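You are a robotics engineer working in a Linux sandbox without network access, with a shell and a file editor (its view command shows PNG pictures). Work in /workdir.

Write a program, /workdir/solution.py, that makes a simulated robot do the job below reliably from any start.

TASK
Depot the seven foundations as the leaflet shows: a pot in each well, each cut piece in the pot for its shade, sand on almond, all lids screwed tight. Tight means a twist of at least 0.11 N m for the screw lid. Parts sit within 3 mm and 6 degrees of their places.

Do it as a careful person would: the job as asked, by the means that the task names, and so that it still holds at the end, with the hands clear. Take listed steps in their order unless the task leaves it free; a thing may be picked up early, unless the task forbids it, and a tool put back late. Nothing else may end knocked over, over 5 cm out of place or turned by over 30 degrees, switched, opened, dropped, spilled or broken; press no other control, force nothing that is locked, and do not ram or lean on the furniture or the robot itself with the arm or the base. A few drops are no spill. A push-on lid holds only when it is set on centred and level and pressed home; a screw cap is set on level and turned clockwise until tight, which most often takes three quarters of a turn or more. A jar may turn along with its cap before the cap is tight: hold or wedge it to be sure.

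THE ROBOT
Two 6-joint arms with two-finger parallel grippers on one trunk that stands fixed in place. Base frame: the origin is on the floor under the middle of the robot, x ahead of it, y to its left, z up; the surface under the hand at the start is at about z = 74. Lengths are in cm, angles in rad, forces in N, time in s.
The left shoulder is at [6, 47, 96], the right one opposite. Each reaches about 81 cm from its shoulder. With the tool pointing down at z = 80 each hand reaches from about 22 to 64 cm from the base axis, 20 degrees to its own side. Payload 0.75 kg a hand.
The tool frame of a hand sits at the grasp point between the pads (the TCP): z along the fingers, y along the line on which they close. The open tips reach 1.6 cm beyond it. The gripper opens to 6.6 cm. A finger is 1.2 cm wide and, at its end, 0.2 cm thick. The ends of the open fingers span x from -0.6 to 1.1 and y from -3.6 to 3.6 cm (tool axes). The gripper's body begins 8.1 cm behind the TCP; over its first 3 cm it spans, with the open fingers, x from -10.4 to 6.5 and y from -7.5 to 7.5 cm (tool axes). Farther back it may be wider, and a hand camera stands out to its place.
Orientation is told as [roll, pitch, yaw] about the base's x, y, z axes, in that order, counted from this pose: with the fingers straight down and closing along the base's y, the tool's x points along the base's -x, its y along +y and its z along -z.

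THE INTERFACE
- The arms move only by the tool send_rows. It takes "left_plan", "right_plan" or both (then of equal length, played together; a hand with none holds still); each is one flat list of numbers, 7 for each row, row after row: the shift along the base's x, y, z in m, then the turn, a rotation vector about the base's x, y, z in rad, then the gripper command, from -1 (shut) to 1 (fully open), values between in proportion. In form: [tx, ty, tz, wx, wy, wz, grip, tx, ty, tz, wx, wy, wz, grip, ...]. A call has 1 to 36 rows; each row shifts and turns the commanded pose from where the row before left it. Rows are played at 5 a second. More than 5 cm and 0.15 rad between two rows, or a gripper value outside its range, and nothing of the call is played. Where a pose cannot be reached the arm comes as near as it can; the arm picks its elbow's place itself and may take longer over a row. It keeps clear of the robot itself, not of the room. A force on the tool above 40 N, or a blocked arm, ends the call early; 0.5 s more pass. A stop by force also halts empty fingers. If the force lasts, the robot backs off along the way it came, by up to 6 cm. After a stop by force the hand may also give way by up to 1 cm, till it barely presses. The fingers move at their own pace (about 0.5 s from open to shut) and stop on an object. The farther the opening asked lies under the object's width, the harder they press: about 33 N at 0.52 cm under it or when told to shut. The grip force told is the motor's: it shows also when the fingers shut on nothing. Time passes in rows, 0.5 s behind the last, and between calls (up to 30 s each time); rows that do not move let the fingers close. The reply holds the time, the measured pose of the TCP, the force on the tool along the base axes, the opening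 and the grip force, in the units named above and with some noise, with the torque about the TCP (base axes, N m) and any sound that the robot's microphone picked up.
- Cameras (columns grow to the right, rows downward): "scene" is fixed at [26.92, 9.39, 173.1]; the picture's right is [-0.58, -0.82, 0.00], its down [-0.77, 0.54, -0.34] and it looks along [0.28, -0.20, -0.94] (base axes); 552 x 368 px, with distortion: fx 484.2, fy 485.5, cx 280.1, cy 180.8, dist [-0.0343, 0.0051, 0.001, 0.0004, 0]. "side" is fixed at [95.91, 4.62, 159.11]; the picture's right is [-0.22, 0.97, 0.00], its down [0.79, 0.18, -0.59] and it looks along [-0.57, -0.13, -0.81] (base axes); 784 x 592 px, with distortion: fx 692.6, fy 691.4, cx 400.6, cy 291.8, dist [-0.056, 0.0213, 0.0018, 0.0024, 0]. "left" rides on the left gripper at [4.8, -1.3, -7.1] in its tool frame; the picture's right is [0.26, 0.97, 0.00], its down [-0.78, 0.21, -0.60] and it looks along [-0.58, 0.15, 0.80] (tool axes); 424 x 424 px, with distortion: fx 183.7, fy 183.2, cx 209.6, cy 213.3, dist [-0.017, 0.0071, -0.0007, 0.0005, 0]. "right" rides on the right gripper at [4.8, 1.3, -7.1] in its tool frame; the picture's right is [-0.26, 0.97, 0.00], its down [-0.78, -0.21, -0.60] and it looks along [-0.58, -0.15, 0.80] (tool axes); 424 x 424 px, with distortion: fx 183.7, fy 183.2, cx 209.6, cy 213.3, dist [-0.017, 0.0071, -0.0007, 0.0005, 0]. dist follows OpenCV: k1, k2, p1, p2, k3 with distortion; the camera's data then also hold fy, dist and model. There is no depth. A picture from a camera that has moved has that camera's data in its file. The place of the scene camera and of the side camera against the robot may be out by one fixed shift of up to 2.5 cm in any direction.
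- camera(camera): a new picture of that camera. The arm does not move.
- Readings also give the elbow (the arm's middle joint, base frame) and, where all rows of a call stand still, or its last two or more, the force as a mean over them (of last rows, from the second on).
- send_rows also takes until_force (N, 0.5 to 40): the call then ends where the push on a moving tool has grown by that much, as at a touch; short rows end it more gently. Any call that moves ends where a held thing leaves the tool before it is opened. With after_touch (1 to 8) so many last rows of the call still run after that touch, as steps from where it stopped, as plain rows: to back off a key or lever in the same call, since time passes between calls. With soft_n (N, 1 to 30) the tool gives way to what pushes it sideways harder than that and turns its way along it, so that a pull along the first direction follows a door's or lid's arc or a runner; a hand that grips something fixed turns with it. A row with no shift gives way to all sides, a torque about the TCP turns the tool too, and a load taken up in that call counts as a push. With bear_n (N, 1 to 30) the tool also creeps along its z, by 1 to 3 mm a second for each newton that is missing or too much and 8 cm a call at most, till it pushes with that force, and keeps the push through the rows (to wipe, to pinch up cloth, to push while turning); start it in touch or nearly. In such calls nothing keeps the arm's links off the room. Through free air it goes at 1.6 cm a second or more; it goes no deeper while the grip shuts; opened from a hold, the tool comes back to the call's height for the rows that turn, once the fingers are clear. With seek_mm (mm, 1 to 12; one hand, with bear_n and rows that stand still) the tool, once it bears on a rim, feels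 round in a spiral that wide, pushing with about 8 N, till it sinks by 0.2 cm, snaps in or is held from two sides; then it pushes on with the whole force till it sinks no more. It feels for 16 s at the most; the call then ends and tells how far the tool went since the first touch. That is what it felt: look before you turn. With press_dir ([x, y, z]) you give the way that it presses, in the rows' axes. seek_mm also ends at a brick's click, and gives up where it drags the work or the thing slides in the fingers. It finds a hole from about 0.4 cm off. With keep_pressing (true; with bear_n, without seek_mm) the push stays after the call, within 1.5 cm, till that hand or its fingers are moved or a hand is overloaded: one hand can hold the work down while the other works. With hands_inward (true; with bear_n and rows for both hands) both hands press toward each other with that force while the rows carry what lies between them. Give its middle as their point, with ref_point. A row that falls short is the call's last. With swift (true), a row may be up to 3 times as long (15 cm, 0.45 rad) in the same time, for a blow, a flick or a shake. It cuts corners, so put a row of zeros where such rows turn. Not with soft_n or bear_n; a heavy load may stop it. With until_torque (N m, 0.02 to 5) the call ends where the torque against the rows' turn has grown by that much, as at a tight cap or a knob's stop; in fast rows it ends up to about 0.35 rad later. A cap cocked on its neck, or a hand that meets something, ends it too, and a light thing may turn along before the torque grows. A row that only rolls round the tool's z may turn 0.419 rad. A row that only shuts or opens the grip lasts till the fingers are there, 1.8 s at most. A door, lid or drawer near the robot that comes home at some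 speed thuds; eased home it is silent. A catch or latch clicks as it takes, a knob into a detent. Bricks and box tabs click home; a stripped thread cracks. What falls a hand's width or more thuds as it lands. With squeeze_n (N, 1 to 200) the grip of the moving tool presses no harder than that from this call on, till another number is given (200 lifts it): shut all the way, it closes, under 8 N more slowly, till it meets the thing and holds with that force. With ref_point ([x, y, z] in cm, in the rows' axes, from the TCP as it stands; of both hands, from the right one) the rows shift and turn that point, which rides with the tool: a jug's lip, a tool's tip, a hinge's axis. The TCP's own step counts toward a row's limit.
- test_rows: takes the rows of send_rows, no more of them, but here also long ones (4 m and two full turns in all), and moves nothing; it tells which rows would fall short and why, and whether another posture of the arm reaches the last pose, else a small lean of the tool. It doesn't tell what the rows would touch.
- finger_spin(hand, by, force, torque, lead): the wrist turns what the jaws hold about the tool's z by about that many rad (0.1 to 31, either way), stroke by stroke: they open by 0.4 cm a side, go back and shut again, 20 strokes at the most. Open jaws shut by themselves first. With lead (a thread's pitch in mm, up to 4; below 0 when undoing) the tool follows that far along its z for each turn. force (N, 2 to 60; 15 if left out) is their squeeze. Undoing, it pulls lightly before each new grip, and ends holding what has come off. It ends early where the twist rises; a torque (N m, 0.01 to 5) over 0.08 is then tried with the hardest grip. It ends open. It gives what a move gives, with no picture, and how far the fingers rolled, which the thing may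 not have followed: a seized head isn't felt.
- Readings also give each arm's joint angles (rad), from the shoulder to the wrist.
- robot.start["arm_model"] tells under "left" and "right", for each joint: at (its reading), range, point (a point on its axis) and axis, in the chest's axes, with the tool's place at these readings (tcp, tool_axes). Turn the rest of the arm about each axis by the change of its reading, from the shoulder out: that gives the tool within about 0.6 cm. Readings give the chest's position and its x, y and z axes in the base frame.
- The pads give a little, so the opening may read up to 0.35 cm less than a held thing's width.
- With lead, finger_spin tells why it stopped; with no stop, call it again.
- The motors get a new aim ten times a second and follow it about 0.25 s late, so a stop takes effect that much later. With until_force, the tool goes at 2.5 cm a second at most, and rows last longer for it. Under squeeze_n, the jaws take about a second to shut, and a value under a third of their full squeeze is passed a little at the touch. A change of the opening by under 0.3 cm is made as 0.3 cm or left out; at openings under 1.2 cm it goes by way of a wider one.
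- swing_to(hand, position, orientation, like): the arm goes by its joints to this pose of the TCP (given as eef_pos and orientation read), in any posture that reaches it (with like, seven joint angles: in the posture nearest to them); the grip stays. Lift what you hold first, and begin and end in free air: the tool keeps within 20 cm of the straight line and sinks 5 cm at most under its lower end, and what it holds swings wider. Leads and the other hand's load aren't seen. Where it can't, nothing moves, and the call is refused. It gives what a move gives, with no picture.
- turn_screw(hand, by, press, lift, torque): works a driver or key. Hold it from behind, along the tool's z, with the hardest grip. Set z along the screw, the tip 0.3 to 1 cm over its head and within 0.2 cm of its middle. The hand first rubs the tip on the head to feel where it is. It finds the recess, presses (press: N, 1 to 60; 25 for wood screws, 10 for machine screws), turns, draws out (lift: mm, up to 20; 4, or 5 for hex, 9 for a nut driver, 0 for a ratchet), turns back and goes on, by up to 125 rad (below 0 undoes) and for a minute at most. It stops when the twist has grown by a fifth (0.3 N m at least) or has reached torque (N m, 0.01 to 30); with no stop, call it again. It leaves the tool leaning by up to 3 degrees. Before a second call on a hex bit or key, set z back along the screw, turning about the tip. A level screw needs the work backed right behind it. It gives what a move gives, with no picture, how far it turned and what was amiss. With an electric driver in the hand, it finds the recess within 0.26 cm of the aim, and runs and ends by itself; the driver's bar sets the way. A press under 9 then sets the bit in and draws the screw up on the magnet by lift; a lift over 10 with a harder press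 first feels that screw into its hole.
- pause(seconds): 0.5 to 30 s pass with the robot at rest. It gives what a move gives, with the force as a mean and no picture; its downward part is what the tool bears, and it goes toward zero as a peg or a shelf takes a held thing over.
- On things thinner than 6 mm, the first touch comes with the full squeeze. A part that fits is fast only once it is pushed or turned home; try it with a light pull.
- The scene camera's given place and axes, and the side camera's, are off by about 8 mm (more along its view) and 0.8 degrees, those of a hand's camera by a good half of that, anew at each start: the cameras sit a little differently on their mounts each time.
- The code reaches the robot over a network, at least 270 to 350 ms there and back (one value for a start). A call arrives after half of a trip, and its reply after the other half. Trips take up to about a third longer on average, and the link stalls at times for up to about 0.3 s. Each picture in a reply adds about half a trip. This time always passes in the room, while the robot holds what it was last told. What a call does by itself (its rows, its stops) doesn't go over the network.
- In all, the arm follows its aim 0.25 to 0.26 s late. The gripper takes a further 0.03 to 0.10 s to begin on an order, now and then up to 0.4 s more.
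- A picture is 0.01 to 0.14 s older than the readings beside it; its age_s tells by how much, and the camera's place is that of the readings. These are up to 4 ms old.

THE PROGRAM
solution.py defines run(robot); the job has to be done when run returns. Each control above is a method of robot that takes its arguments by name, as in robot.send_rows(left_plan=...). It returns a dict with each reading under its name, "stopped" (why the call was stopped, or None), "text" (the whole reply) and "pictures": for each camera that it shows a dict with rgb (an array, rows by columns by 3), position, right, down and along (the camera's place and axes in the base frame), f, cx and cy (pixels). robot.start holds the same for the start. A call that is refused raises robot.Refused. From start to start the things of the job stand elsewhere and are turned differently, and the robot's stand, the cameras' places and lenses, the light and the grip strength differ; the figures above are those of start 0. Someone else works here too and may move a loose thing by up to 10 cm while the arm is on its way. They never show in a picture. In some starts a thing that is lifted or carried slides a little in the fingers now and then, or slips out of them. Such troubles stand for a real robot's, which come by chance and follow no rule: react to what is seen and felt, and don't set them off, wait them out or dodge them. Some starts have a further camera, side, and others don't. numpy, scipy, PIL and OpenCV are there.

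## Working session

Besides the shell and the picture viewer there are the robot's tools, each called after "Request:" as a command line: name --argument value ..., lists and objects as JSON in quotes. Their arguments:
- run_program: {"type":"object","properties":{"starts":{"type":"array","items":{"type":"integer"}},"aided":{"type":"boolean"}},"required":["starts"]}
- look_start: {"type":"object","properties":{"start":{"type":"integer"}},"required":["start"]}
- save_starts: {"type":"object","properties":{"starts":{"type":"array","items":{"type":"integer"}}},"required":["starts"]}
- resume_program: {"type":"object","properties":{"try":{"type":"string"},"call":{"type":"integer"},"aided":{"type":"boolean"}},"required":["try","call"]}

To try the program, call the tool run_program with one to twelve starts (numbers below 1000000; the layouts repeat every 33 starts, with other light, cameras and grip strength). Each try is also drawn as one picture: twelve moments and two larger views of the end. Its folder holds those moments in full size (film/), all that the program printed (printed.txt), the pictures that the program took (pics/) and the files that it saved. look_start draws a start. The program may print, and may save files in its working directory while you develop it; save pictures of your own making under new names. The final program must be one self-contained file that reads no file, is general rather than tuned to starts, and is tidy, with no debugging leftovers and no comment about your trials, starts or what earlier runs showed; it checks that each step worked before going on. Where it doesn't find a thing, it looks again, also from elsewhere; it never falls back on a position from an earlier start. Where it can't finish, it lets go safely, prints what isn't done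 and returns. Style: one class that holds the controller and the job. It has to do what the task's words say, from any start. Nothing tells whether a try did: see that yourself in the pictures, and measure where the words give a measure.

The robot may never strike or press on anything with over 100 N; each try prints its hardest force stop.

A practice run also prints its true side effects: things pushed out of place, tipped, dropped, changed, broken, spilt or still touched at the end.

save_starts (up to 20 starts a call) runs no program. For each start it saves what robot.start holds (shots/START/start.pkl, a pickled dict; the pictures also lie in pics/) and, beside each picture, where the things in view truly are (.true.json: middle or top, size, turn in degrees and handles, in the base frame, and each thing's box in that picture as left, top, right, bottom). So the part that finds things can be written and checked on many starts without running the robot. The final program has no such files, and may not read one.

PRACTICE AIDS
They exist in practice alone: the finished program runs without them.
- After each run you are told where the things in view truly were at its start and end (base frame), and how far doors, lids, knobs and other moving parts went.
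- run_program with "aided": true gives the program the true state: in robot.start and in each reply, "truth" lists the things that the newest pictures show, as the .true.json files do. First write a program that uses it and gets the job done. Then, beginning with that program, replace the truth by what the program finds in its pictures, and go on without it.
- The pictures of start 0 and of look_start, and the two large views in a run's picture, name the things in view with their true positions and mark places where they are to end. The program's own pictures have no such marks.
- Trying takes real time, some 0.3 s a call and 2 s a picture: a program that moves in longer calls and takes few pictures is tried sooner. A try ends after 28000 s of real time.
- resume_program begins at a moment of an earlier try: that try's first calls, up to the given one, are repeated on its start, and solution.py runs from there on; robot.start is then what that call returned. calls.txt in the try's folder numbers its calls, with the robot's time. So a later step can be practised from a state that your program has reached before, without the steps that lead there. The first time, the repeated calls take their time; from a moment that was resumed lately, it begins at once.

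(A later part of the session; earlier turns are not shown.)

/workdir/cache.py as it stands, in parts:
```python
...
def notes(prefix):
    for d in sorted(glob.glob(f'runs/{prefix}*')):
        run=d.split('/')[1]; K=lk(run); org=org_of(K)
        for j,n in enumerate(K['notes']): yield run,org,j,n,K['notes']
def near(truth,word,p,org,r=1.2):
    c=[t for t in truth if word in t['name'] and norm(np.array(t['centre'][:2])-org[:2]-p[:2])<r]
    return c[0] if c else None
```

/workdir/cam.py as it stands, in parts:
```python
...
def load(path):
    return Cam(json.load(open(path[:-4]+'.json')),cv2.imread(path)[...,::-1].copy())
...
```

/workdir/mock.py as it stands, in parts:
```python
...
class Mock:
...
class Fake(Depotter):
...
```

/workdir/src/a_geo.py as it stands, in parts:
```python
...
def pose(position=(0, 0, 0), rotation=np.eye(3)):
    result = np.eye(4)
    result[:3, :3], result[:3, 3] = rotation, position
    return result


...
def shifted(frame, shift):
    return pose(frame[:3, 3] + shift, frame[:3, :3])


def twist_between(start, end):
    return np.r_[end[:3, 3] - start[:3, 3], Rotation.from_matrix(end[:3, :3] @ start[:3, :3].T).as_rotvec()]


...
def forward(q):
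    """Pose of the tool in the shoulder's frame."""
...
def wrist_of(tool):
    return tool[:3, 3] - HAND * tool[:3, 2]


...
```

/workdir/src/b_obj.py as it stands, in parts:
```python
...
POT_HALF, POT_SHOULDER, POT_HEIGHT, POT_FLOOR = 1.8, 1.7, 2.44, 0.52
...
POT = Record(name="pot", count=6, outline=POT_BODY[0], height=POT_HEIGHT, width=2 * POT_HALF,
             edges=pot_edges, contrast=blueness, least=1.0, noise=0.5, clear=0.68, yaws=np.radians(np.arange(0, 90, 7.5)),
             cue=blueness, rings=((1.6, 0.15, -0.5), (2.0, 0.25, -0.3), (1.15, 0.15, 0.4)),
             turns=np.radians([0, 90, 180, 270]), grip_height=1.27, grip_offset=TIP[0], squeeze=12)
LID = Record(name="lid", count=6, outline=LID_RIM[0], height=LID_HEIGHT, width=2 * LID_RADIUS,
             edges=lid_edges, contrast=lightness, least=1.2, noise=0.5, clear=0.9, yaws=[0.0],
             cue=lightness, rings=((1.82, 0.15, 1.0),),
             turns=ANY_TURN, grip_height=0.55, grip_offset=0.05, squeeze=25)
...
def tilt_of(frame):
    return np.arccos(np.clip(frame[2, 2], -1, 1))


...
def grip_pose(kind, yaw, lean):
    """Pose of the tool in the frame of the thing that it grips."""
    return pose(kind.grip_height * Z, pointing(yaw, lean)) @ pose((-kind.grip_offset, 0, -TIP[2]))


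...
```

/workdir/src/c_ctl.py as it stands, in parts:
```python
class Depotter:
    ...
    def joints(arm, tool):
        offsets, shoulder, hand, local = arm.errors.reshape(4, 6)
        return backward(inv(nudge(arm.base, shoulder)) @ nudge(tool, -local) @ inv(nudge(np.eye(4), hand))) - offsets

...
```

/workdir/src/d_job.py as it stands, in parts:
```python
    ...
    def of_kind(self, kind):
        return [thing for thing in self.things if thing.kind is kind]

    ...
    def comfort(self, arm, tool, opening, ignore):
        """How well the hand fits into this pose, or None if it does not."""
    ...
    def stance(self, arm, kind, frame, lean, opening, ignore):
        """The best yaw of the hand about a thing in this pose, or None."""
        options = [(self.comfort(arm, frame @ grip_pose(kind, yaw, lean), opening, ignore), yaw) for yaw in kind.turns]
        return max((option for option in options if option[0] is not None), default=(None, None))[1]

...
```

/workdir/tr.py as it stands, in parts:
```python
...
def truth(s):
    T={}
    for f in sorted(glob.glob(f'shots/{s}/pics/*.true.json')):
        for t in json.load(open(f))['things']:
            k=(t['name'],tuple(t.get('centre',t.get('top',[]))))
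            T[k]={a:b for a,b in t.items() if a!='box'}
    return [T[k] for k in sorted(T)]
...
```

```bash
cd /workdir; cat src/z_rec.py; cat e12.py; cat e18.py; cat mock.py; cat dv.py; cat cache.py
```

```text
import pickle, traceback, base64, zlib, copy
KINDS = {k.name: k for k in (POT, LID, *PIECES)}
class Rec:
    def __init__(s, robot):
        s.r = robot; s.start = robot.start; s.Refused = robot.Refused; s.log = []; s.n = 0; s.truth = robot.start.get('truth')
    def stat(s, *a): KEEP.setdefault('stat', []).append((s.n, *a))
    def __getattr__(s, name):
        def call(**kw):
            out = getattr(s.r, name)(**kw); s.n += 1
            s.truth = out.get('truth') or s.truth
            if 'ound' in out.get('text', '') and name != 'camera': print('      SOUND', s.n, [l for l in out['text'].split('\n') if 'ound' in l])
            s.log.append((name, kw, {k: v for k, v in out.items() if k not in ('pictures', 'text')})); return out
        return call
KEEP = {'notes': [], 'ckpt': {}}
def _note(self, label, view, kind=None, frame=None, extra=None):
    small = altered(view, rgb=cv2.imencode('.png', np.clip(view.rgb / self.active.balance if label != 'survey' else view.rgb, 0, 255).round().astype(np.uint8))[1], grey=None, hidden=np.packbits(view.hidden), balance=self.active.balance if label != 'survey' else 1.0,
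                    truth=self.robot.truth, tool=self.tool(self.active), arm=self.active.name, extra=extra, width=self.active.width)
    KEEP['notes'].append((label, small, kind and kind.name, frame, self.robot.n))
class _P(pickle.Pickler):
    def persistent_id(s, o): return next((n for n, k in KINDS.items() if o is k), None)
class _U(pickle.Unpickler):
    def persistent_load(s, n): return KINDS[n]
def _checkpoint(self, label):
    import io; f = io.BytesIO(); _P(f).dump({k: v for k, v in vars(self).items() if k != 'robot'})
    KEEP['ckpt'][label] = (self.robot.n, f.getvalue()); print('== checkpoint', label, self.robot.n)
Depotter.note = _note; Depotter.checkpoint = _checkpoint
def restore(robot):
    import io; d = Depotter.__new__(Depotter); n, state = pickle.loads(zlib.decompress(base64.b64decode(STATE)))
    vars(d).update(_U(io.BytesIO(state)).load()); d.robot = robot; robot.n = n
    return d
np.set_printoptions(precision=2, suppress=True, linewidth=200)
def run(robot):
    rec = Rec(robot); KEEP['truth'] = rec.truth
    import io, contextlib; out = io.StringIO()
    try:
        with contextlib.redirect_stdout(out):
            try: main(rec, KEEP)
            except Exception: traceback.print_exc(file=out)
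    finally:
        open('out.txt', 'w').write(out.getvalue()); print('\n'.join(out.getvalue().split('\n')[-TAIL:]))
        pickle.dump(rec.log, open('log.pkl', 'wb')); pickle.dump(KEEP, open('keep.pkl', 'wb'))


TAIL = 3
def main(robot, keep):
    Depotter(robot).work()


TAIL = 3
def main(robot, keep):
    d = Depotter(robot); R = keep['R'] = []
    rng = np.random.default_rng(1)
    def rec(tag, arm):
        d.read(arm, arm.reply); R.append((tag, arm.name, arm.reply['time_s'], arm.q.copy(), backward(arm.aim), arm.lag.copy(), forward(arm.q)))
    def lead(arm, side, hold=1):
        step = twist_between(arm.aim, forward(arm.q - d.lag_terms(arm.q, np.array(side, float)) @ arm.lag[6:]))
        row = np.round(step / ROW_UNITS, 4); arm.aim = nudge(arm.aim, row * ROW_UNITS); g = 2 * arm.grip / OPEN - 1
        arm.reply = robot.send_rows(**{arm.name + '_plan': [float(v) for v in [*row, g] + [0, 0, 0, 0, 0, 0, g] * hold]})
    def wait(arm, s): arm.reply = robot.pause(seconds=s)
    d.park(d.left); arm = d.right
    for P, lean in (((48, -12, 88), 0), ((48, 0, 88), 0.2)):
        P = pose(P, pointing(0.7, lean))
        d.travel(arm, P, width=3.6)
        for k in range(8):
            d.move(arm, nudge(P, np.r_[rng.normal(0, 1, 3), rng.normal(0, .03, 3)]), hold=2)
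        for k, side in enumerate(([0,0,0,0,0,0], [0,.6,0,0,0,0], [0,-.6,0,0,0,0], [0,0,.6,0,0,0], [.6,0,0,0,0,0], [0,0,0,.6,.6,.6], [0,.3,0,0,0,0], [0,.85,0,0,0,0])):
            d.move(arm, nudge(P, np.r_[rng.normal(0, .5, 2), 1, 0, 0, 0]), hold=2); d.move(arm, P, hold=2); rec(('arrive', side), arm)
            lead(arm, side); rec('lead', arm)
            for s in (2, 2, 4, 8, 16): wait(arm, s); rec('wait', arm)
            for w in (4.4, 3.6):
                d.play(arm, [], then=w, hold=1, free=False); rec('grip', arm)
from dv import *
import os
class Mock:
    def __init__(s):
        s.start=pickle.load(open('shots/0/start.pkl','rb')); s.n=0; s.d=None; s.turned=0
    def stat(s,*a): pass
    def send_rows(s,**kw):
        s.n+=1; arm=s.d.left if 'left_plan' in kw else s.d.right; n=arm.name; P=np.array(kw[n+'_plan']).reshape(-1,7)
        assert norm(P[:,:3],axis=1).max()<=0.05 and norm(P[:,3:6],axis=1).max()<=0.15 and len(P)<=36
        s.rows+=len(P)+2.5
        T=arm.aim; q=backward(T)
        if not ((q>JOINT_LOW-.15).all() and (q<JOINT_HIGH+.15).all()) or norm(wrist_of(T))>60.5: print('LIMIT',q,norm(wrist_of(T)))
        w=arm.grip
        if w==0: w=arm.held.kind.width-0.05 if arm.held else s.w
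        s.turned=s.turned+abs(P[:,5].sum()) if arm.grip==0 and not arm.held else (0 if arm.held else s.turned)
        return {n+'_eef_pos':T[:3,3]+arm.shoulder,n+'_orientation':Rotation.from_matrix(T[:3,:3]@DOWN).as_euler('xyz'),n+'_gripper_width':w,'stopped':None,n+'_grip_force':30,n+'_ft_force':[0,0,0],n+'_moment':[0,0,0.3*(s.turned>6.3)]}
class Fake(Depotter):
    def note(s,*a): pass
    def checkpoint(s,*a): pass
    def lag_terms(s,q,side): return np.zeros((6,18))
    def learn_lag(s,*a): pass
    def look(s,arm): s.robot.pics+=1; return altered(V,pose=s.tool(arm)@arm.mount,fit=Record(matched=0,twist=np.zeros(6)))
    def sight(s,arm,thing): s.look(arm)
    def check_hold(s,arm): return s.look(arm)
    def hand_view(s,arm): return None
    def close(s,arm,kind): s.robot.w=kind.width; return super().close(arm,kind)
    def find_neck(s,v,f,d): return Record(pose=f,share=1,matched=1,twist=np.zeros(6))
    def find_lid(s,arm,g): s.look(arm); return Record(pose=g.copy(),share=1,score=2)
    def play(s,arm,path,*a,**k):
        if path:
            pts=hand_points(arm.width)
            r=min(min(s.room(carry(s.tool(arm,q),pts),[t for t in s.things if norm(t.pose[:2,3]-s.tool(arm,q)[:2,3])<2.5+0.6*(t is arm.held)]),s.headroom(carry(s.tool(arm,q),pts))+0.2) for q in path)
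            if r<0.15: print('CLOSE',round(r,2),s.tool(arm,path[-1])[:3,3],sys._getframe(1).f_code.co_name,sys._getframe(2).f_code.co_name)
        return super().play(arm,path,*a,**k)
    def prepare(s):
        for arm in s.arms: arm.base=pose(arm.shoulder-ORG)
        s.things+= [Record(kind=k,pose=p,loose=True) for k,p in LAY]
V=survey(34)['views'][0]
if __name__=='__main__':
    if not os.path.exists('lay.pkl'):
        out={}
        for st in (34,40,51,55,62,76,87,94):
            K=survey(st); out[st]=(K['org'],[(k.name,f.pose) for k in (POT,LID) for f in detect(K['views'],k)[:6]])
        pickle.dump(out,open('lay.pkl','wb'))
    LL=pickle.load(open('lay.pkl','rb'))
    for st in map(int,sys.argv[1:]):
        ORG,L=LL[st]; LAY=[({'pot':POT,'lid':LID}[k],p) for k,p in L]; print('#### start',st,ORG); t=time.time()
        r=Mock(); r.rows=r.pics=0; d=Fake(r); r.d=d; d.work(); print('#### calls',r.n,'pics',r.pics,'s',r.rows/5,'cpu',round(time.time()-t))
import pickle,time,sys,glob
exec(open('/workdir/src/a_geo.py').read())
for _f in sorted(glob.glob('/workdir/src/[bcd]_*.py')): _src=globals().get('_src','')+open(_f).read()
exec(_src)
from mont import mont
from tr import truth
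np.set_printoptions(precision=2,suppress=True,linewidth=220)
def lk(run,name='keep'): return pickle.load(open(glob.glob(f'/workdir/runs/{run}*')[0]+f'/{name}.pkl','rb'))
def fullview(v):
    if v.rgb.ndim<3: v=altered(v,rgb=cv2.imdecode(v.rgb,1)*v.balance,hidden=np.unpackbits(v.hidden).reshape(424,424))
    rgb=v.rgb.astype(np.float32); return altered(v,rgb=rgb,grey=rgb.mean(2))
def crop(v,P,half=3.0,size=420,gain=1.0,marks=()):
    uv=project(v,np.array(P,float)); w=v.focal[0]*half/((P-v.pose[:3,3])@v.pose[:3,2]); sc=size/2/w
    M=np.array([[sc,0,size/2-uv[0]*sc],[0,sc,size/2-uv[1]*sc]]); im=cv2.warpAffine(v.rgb.astype(np.float32),M,(size,size),flags=cv2.INTER_CUBIC)
    if gain!=1: im=(im-np.median(im.reshape(-1,3),0))*gain+110
    im=np.clip(im,0,255).astype(np.uint8)
    for Q,col in marks:
        for u in (project(v,Q) if Q.shape[-1]==3 else Q): cv2.circle(im,tuple((M@np.r_[u,1]).round().astype(int).tolist()),1,col,-1)
    return im[...,::-1].copy()
def overlay(v,E,T=np.eye(4),sc=3,box=None,reach=2):
    im=cv2.resize(np.clip(v.rgb,0,255).astype(np.uint8),None,fx=sc,fy=sc,interpolation=cv2.INTER_CUBIC)
    pts,pix,nr,seen=edge_pixels(v,T,E); off,ok=find_steps(v.grey,pix,nr,reach,3)
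    for u,n,o,k in zip(pix,nr,off,ok):
        a=tuple(((u+.5)*sc-.5).round().astype(int).tolist())
        cv2.circle(im,a,1,(0,255,0) if k else (255,0,0),-1)
        if k: cv2.line(im,a,tuple(((u+n*o*6+.5)*sc-.5).round().astype(int).tolist()),(255,0,255),1)
    if box: im=im[box[1]*sc:box[3]*sc,box[0]*sc:box[2]*sc]
    return im[...,::-1].copy()
NAMES=['cocoa','chestnut','amber','toffee','honey','almond','sand']
def survey(s,run='012'):
    K=pickle.load(open(f'/workdir/runs/{run}_start{s}/keep.pkl','rb')); T=K['truth']
    org=np.mean([np.array(t['centre'])-(9.6,STICK_Y[NAMES.index(t['name'].split()[1])],0) for t in T if 'cut' in t['name']],0)*(1,1,0)
    for t in T: t['p']=np.array(t.get('centre',t.get('top')))-org
    K['org']=org; K['views']=[fullview(v) for v in K['left']+K['right']]
    return K
from t54 import *
# collect notes of a run set into one list with run info
def notes(prefix):
    for d in sorted(glob.glob(f'runs/{prefix}*')):
        run=d.split('/')[1]; K=lk(run); org=org_of(K)
        for j,n in enumerate(K['notes']): yield run,org,j,n,K['notes']
def near(truth,word,p,org,r=1.2):
    c=[t for t in truth if word in t['name'] and norm(np.array(t['centre'][:2])-org[:2]-p[:2])<r]
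    return c[0] if c else None
```

```bash
cd /workdir; cat t54.py; python - <<'E'
from cache import *
for run,org,j,n,N in notes('026'):
    if n[0]=='hover': print(n[1].truth[0]); print([t for t in n[1].truth if 'lid' in t['name']][0]); break
E
```

```text
from dv import *
# per well: piece offset from its pot (mm) after drop / before lid / after open / at the end, with lid hover data
def org_of(K): return np.mean([np.array(t['centre'])-(9.65,STICK_Y[NAMES.index(t['name'].split()[1])],0) for t in K['truth'] if 'cut' in t['name']],0)*(1,1,0)
def state(tr,org,i):
    c=org[:2]+(0,WELL_Y[i]); pot=[t for t in tr if 'pot' in t['name'] and norm(np.array(t['centre'][:2])-c)<2.5]
    out=[]
    for nm in [NAMES[i]]+['sand']*int(i==5):
        pc=[t for t in tr if nm in t['name']]
        out.append((np.array(pc[0]['centre'][:2])-pot[0]['centre'][:2],pc[0]['tilt'],pc[0]['yaw'],pot[0]['tilt']) if pot and pc else None)
    return out
fmt=lambda S:'/'.join('-' if s is None else f"{s[0][0]*10:.0f},{s[0][1]*10:.0f}"+(f"t{s[1]}" if s[1] else '')+(f"P{s[3]}" if s[3] else '') for s in S)
if __name__=='__main__':
  for d in sorted(glob.glob(f'runs/{sys.argv[1]}*')):
    run=d.split('/')[1]; K=lk(run); org=org_of(K); N=K['notes']; print('##',run)
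    for j,(l,v,k,T,n) in enumerate(N):
        if l!='hover': continue
        top=v.extra; i=np.abs(WELL_Y-top[1,3]).argmin(); tw=twist_between(top,T)
        o=N[j+1]; r=N[j+2]; e=(v.pose[:3,3]-top[:3,3])*(1,1,0); u=e/norm(e); w=np.cross(Z,u); uv=lambda t:np.array([t[:3]@u,t[:3]@w,t[2]])*10
        print(i,v.arm[0],round(np.degrees(np.arccos(-v.tool[2,2]))),n,'hov',uv(tw).round(1),'open',uv(twist_between(top,o[3])).round(1),'rest',uv(twist_between(top,r[3])).round(1),'|',fmt(state(N[j-1][1].truth,org,i)),fmt(state(v.truth,org,i)),fmt(state(o[1].truth,org,i)),fmt(state(r[1].truth,org,i)))
{'name': 'square pot', 'centre': [47.9, -15.0, 76.4], 'size': [3.6, 3.6, 2.4], 'yaw': 0.0, 'tilt': 0, 'foot_top_z': [75.2, 77.6]}
{'name': 'screw lid', 'centre': [59.4, -27.2, 75.3], 'size': [3.7, 3.7, 1.1], 'yaw': 77.0, 'tilt': 0, 'foot_top_z': [74.8, 75.9]}
```

View /workdir/start0/pics/000_side.png

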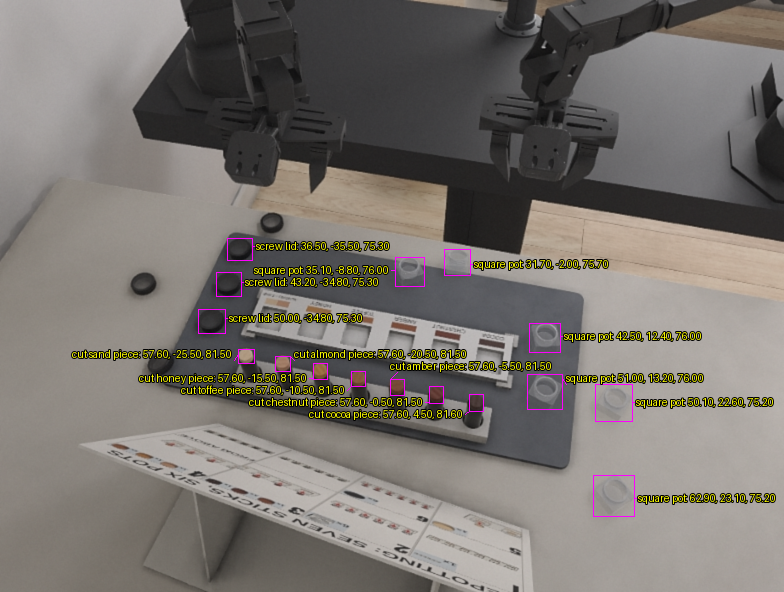

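```bash
cd /workdir; cat > t71.py <<'E'
from cache import *
import collections
R=collections.defaultdict(list)
for run,org,j,n,N in notes('026'):
    if n[0]=='hold' and n[2]=='lid' and N[j+1][0]=='hover':
        t=near(n[1].truth,'lid',n[3][:3,3],org)
        R[run].append((t and t['tilt'], round(np.degrees(tilt_of(n[3])),1), round(np.degrees(tilt_of(n[1].extra)),1), round(np.degrees(np.linalg.norm(twist_between(n[3],n[1].extra)[3:5])),1)))
for r,v in R.items(): print(r,[tuple(float(x) if x is not None else None for x in a) for a in v])
E
python t71.py
cat > t72.py <<'E'
from mock import *
LL=pickle.load(open('lay.pkl','rb'))
for st in LL:
    ORG,L=LL[st]; r=Mock(); d=Fake(r); r.d=d
    for arm in d.arms: arm.base=pose(arm.shoulder-ORG)
    d.things+=[Record(kind=LID,pose=p,loose=True) for k,p in L if k=='lid']
    for w in d.wells: w.pot=Record(kind=POT,pose=w.pose,loose=False); d.things.append(w.pot)
    print('##',st,ORG.round(0))
    for lean in (-15,-25,-33):
        out=[]
        for w in d.wells:
            g=shifted(w.pose,POT_HEIGHT*Z); s=''
            for arm in d.arms:
                o=[(norm(wrist_of(forward(d.joints(arm,g@grip_pose(LID,y,np.radians(lean)))))),d.joints(arm,g@grip_pose(LID,y,np.radians(lean)))) for y in np.radians(np.arange(-180,180,5)) if d.comfort(arm,g@grip_pose(LID,y,np.radians(lean)),4.5,[w.pot]) is not None]
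                if o: m=min(o,key=lambda a:a[0]); s+=f"{arm.name[0]}{m[0]:.0f}"
            out.append(s)
        pk=[''.join(arm.name[0] for arm in d.arms if d.stance(arm,LID,t.pose,np.radians(lean),5.1,[t]) is not None) for t in d.of_kind(LID)]
        pc=[''.join(arm.name[0] for arm in d.arms if d.stance(arm,t.kind,t.pose,np.radians(lean),3.2,[t]) is not None) for t in d.things[:7]]
        print(lean,out,pk,pc)
E
python t72.py
```

```text
026_start101 [(None, 0.1, 0.5, 0.4), (None, 0.3, 0.3, 0.3), (0.0, 0.3, 0.7, 0.4), (0.0, 0.3, 0.4, 0.6), (0.0, 0.2, 0.8, 0.7), (None, 0.6, 0.4, 0.1)]
026_start102 [(None, 0.3, 0.3, 0.3), (None, 0.5, 0.7, 0.2), (0.0, 0.0, 0.2, 0.2), (0.0, 0.2, 0.2, 0.1), (None, 0.0, 0.1, 0.1), (0.0, 0.2, 0.6, 0.5)]
026_start103 [(None, 0.2, 0.3, 0.1), (None, 0.5, 1.2, 0.7), (1.0, 0.3, 0.8, 1.0), (1.0, 0.3, 0.1, 0.3), (1.0, 0.2, 0.5, 0.7), (None, 0.4, 1.0, 0.7)]
026_start104 [(None, 0.3, 0.2, 0.4), (None, 0.2, 0.5, 0.6), (None, 0.3, 0.6, 0.5), (0.0, 0.3, 0.2, 0.4), (0.0, 0.2, 0.1, 0.1), (1.0, 0.9, 0.7, 0.3)]
026_start105 [(None, 0.3, 0.5, 0.3), (None, 0.2, 0.4, 0.4), (None, 0.4, 0.3, 0.6), (0.0, 0.6, 0.7, 0.2), (1.0, 0.6, 0.8, 0.2), (0.0, 0.7, 0.8, 0.2)]
026_start107 [(None, 0.2, 0.5, 0.6), (None, 0.2, 0.5, 0.5), (0.0, 0.1, 0.2, 0.2), (1.0, 0.3, 0.5, 0.2), (1.0, 0.3, 0.4, 0.1), (None, 0.1, 0.3, 0.3)]
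026_start108 [(None, 0.0, 0.4, 0.4), (None, 0.7, 0.2, 0.6), (None, 0.8, 0.5, 0.4), (1.0, 1.0, 0.8, 0.3), (9.0, 0.6, 1.1, 1.4)]
026_start110 [(None, 1.0, 0.2, 0.7), (1.0, 0.6, 0.6, 1.1), (None, 0.2, 0.5, 0.6), (0.0, 0.3, 0.4, 0.2), (None, 3.2, 3.8, 0.5), (0.0, 0.2, 0.1, 0.2), (180.0, 1.5, 0.2, 1.4)]
026_start111 [(None, 0.2, 0.3, 0.5), (1.0, 0.1, 0.6, 0.7), (0.0, 0.2, 0.1, 0.4), (162.0, 0.5, 0.3, 0.8), (1.0, 0.7, 0.6, 0.2), (None, 0.2, 0.1, 0.2), (None, 0.6, 0.6, 0.2)]
026_start112 [(None, 0.2, 0.1, 0.3), (None, 0.2, 0.1, 0.3), (None, 0.5, 0.1, 0.5), (0.0, 0.3, 0.2, 0.4), (0.0, 0.3, 0.6, 0.4), (0.0, 0.4, 0.1, 0.3)]
026_start113 [(None, 0.3, 0.3, 0.3), (None, 3.4, 0.2, 3.5), (None, 0.1, 0.2, 0.1), (0.0, 0.3, 0.4, 0.6), (1.0, 0.1, 0.9, 0.9), (1.0, 0.4, 0.2, 0.3)]
026_start114 [(None, 0.2, 0.4, 0.3), (None, 0.3, 0.3, 0.1), (0.0, 0.1, 0.2, 0.2), (0.0, 0.1, 0.7, 0.7), (None, 0.2, 0.4, 0.6), (0.0, 0.2, 0.3, 0.3)]
## 34 [48. -6.  0.]
-15 ['l50', 'l55', 'r56', 'r51', 'r47', 'r44'] ['r', 'r', 'r', 'r', 'r', 'r'] ['', '', '', '', 'r', 'r', 'r']
-25 ['l47', 'l51r57', 'l56r52', 'r48', 'r44', 'r40'] ['r', 'r', 'r', 'r', 'r', 'r'] ['l', 'l', '', 'r', 'r', 'r', 'r']
-33 ['l44', 'l48r54', 'l53r50', 'l58r45', 'r42', 'r38'] ['r', 'r', 'r', 'r', 'r', 'lr'] ['l', 'l', 'lr', 'r', 'r', 'r', 'r']
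## 40 [48. -6.  0.]
-15 ['l50', 'l55', 'r56', 'r51', 'r47', 'r44'] ['r', 'r', 'r', 'r', 'r', 'r'] ['', '', '', '', 'r', 'r', 'r']
-25 ['l47', 'l51r57', 'l56r52', 'r48', 'r44', 'r40'] ['r', 'r', 'r', 'r', 'lr', 'r'] ['l', 'l', '', 'r', 'r', 'r', 'r']
-33 ['l44', 'l48r54', 'l53r50', 'l58r45', 'r42', 'r38'] ['r', 'r', 'r', 'r', 'lr', 'r'] ['l', 'l', 'lr', 'r', 'r', 'r', 'r']
## 51 [48. -6.  0.]
-15 ['l50', 'l55', 'r56', 'r51', 'r47', 'r44'] ['r', 'r', 'lr', 'r', 'r', 'r'] ['', '', '', '', 'r', 'r', 'r']
-25 ['l47', 'l51r57', 'l56r52', 'r48', 'r44', 'r40'] ['r', 'r', 'lr', 'r', 'r', 'r'] ['l', 'l', '', 'r', 'r', 'r', 'r']
-33 ['l44', 'l48r54', 'l53r50', 'l58r45', 'r42', 'r38'] ['r', 'r', 'lr', 'r', 'r', 'r'] ['l', 'l', 'lr', 'r', 'r', 'r', 'r']
## 55 [ 53. -16.   0.]
-15 ['', 'r57', 'r53', 'r49', 'r46', 'r44'] ['r', 'r', 'r', 'r', 'r', 'r'] ['', '', '', '', 'r', 'r', 'r']
-25 ['l57r58', 'r53', 'r49', 'r46', 'r43', 'r41'] ['r', 'r', 'r', 'r', 'r', 'r'] ['', '', 'r', 'r', 'r', 'r', 'r']
-33 ['l55r55', 'r51', 'r47', 'r43', 'r41', 'r39'] ['r', 'r', 'r', 'r', 'r', 'r'] ['', 'r', 'r', 'r', 'r', 'r', 'r']
## 62 [43. -6.  0.]
-15 ['l47', 'l51r58', 'l56r53', 'r48', 'r44', 'r40'] ['r', 'r', 'r', 'r', 'r', 'r'] ['l', 'l', '', 'r', 'r', 'r', 'r']
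-25 ['l43', 'l48r54', 'l53r49', 'l58r44', 'r40', 'r36'] ['r', 'r', 'r', 'r', 'r', 'r'] ['l', 'l', 'lr', 'r', 'r', 'r', 'r']
-33 ['l41r56', 'l45r51', 'l50r46', 'l55r42', 'r38', 'r34'] ['r', 'r', 'r', 'r', 'r', 'r'] ['l', 'lr', 'lr', 'r', 'r', 'r', 'r']
## 76 [48. -6.  0.]
-15 ['l50', 'l55', 'r56', 'r51', 'r47', 'r44'] ['r', 'r', 'r', 'r', 'r', 'r'] ['', '', '', '', 'r', 'r', 'r']
-25 ['l47', 'l51r57', 'l56r52', 'r48', 'r44', 'r40'] ['r', 'r', 'r', 'r', 'r', 'r'] ['l', 'l', '', 'r', 'r', 'r', 'r']
-33 ['l44', 'l48r54', 'l53r50', 'l58r45', 'r42', 'r38'] ['r', 'r', 'r', 'r', 'r', 'r'] ['l', 'l', 'lr', 'r', 'r', 'r', 'r']
## 87 [ 48. -16.   0.]
-15 ['l57r58', 'r53', 'r49', 'r45', 'r42', 'r39'] ['r', 'r', 'r', 'r', 'r', 'r'] ['', '', 'r', 'r', 'r', 'r', 'r']
-25 ['l54r54', 'r50', 'r45', 'r42', 'r38', 'r36'] ['r', 'r', 'r', 'r', 'r', 'r'] ['', 'r', 'r', 'r', 'r', 'r', 'r']
-33 ['l51r52', 'l56r47', 'r43', 'r39', 'r37', 'r34'] ['r', 'r', 'r', 'r', 'r', 'r'] ['lr', 'r', 'r', 'r', 'r', 'r', 'r']
## 94 [ 48. -10.   0.]
-15 ['l54', 'l58r57', 'r52', 'r48', 'r44', 'r41'] ['r', 'r', 'r', 'r', 'r', 'r'] ['', '', '', 'r', 'r', 'r', 'r']
-25 ['l50r58', 'l55r53', 'r49', 'r45', 'r41', 'r38'] ['r', 'r', 'r', 'lr', 'r', 'r'] ['l', '', 'r', 'r', 'r', 'r', 'r']
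-33 ['l47r55', 'l52r51', 'l57r46', 'r42', 'r39', 'r36'] ['r', 'r', 'r', 'lr', 'r', 'r'] ['l', 'lr', 'r', 'r', 'r', 'r', 'r']
```

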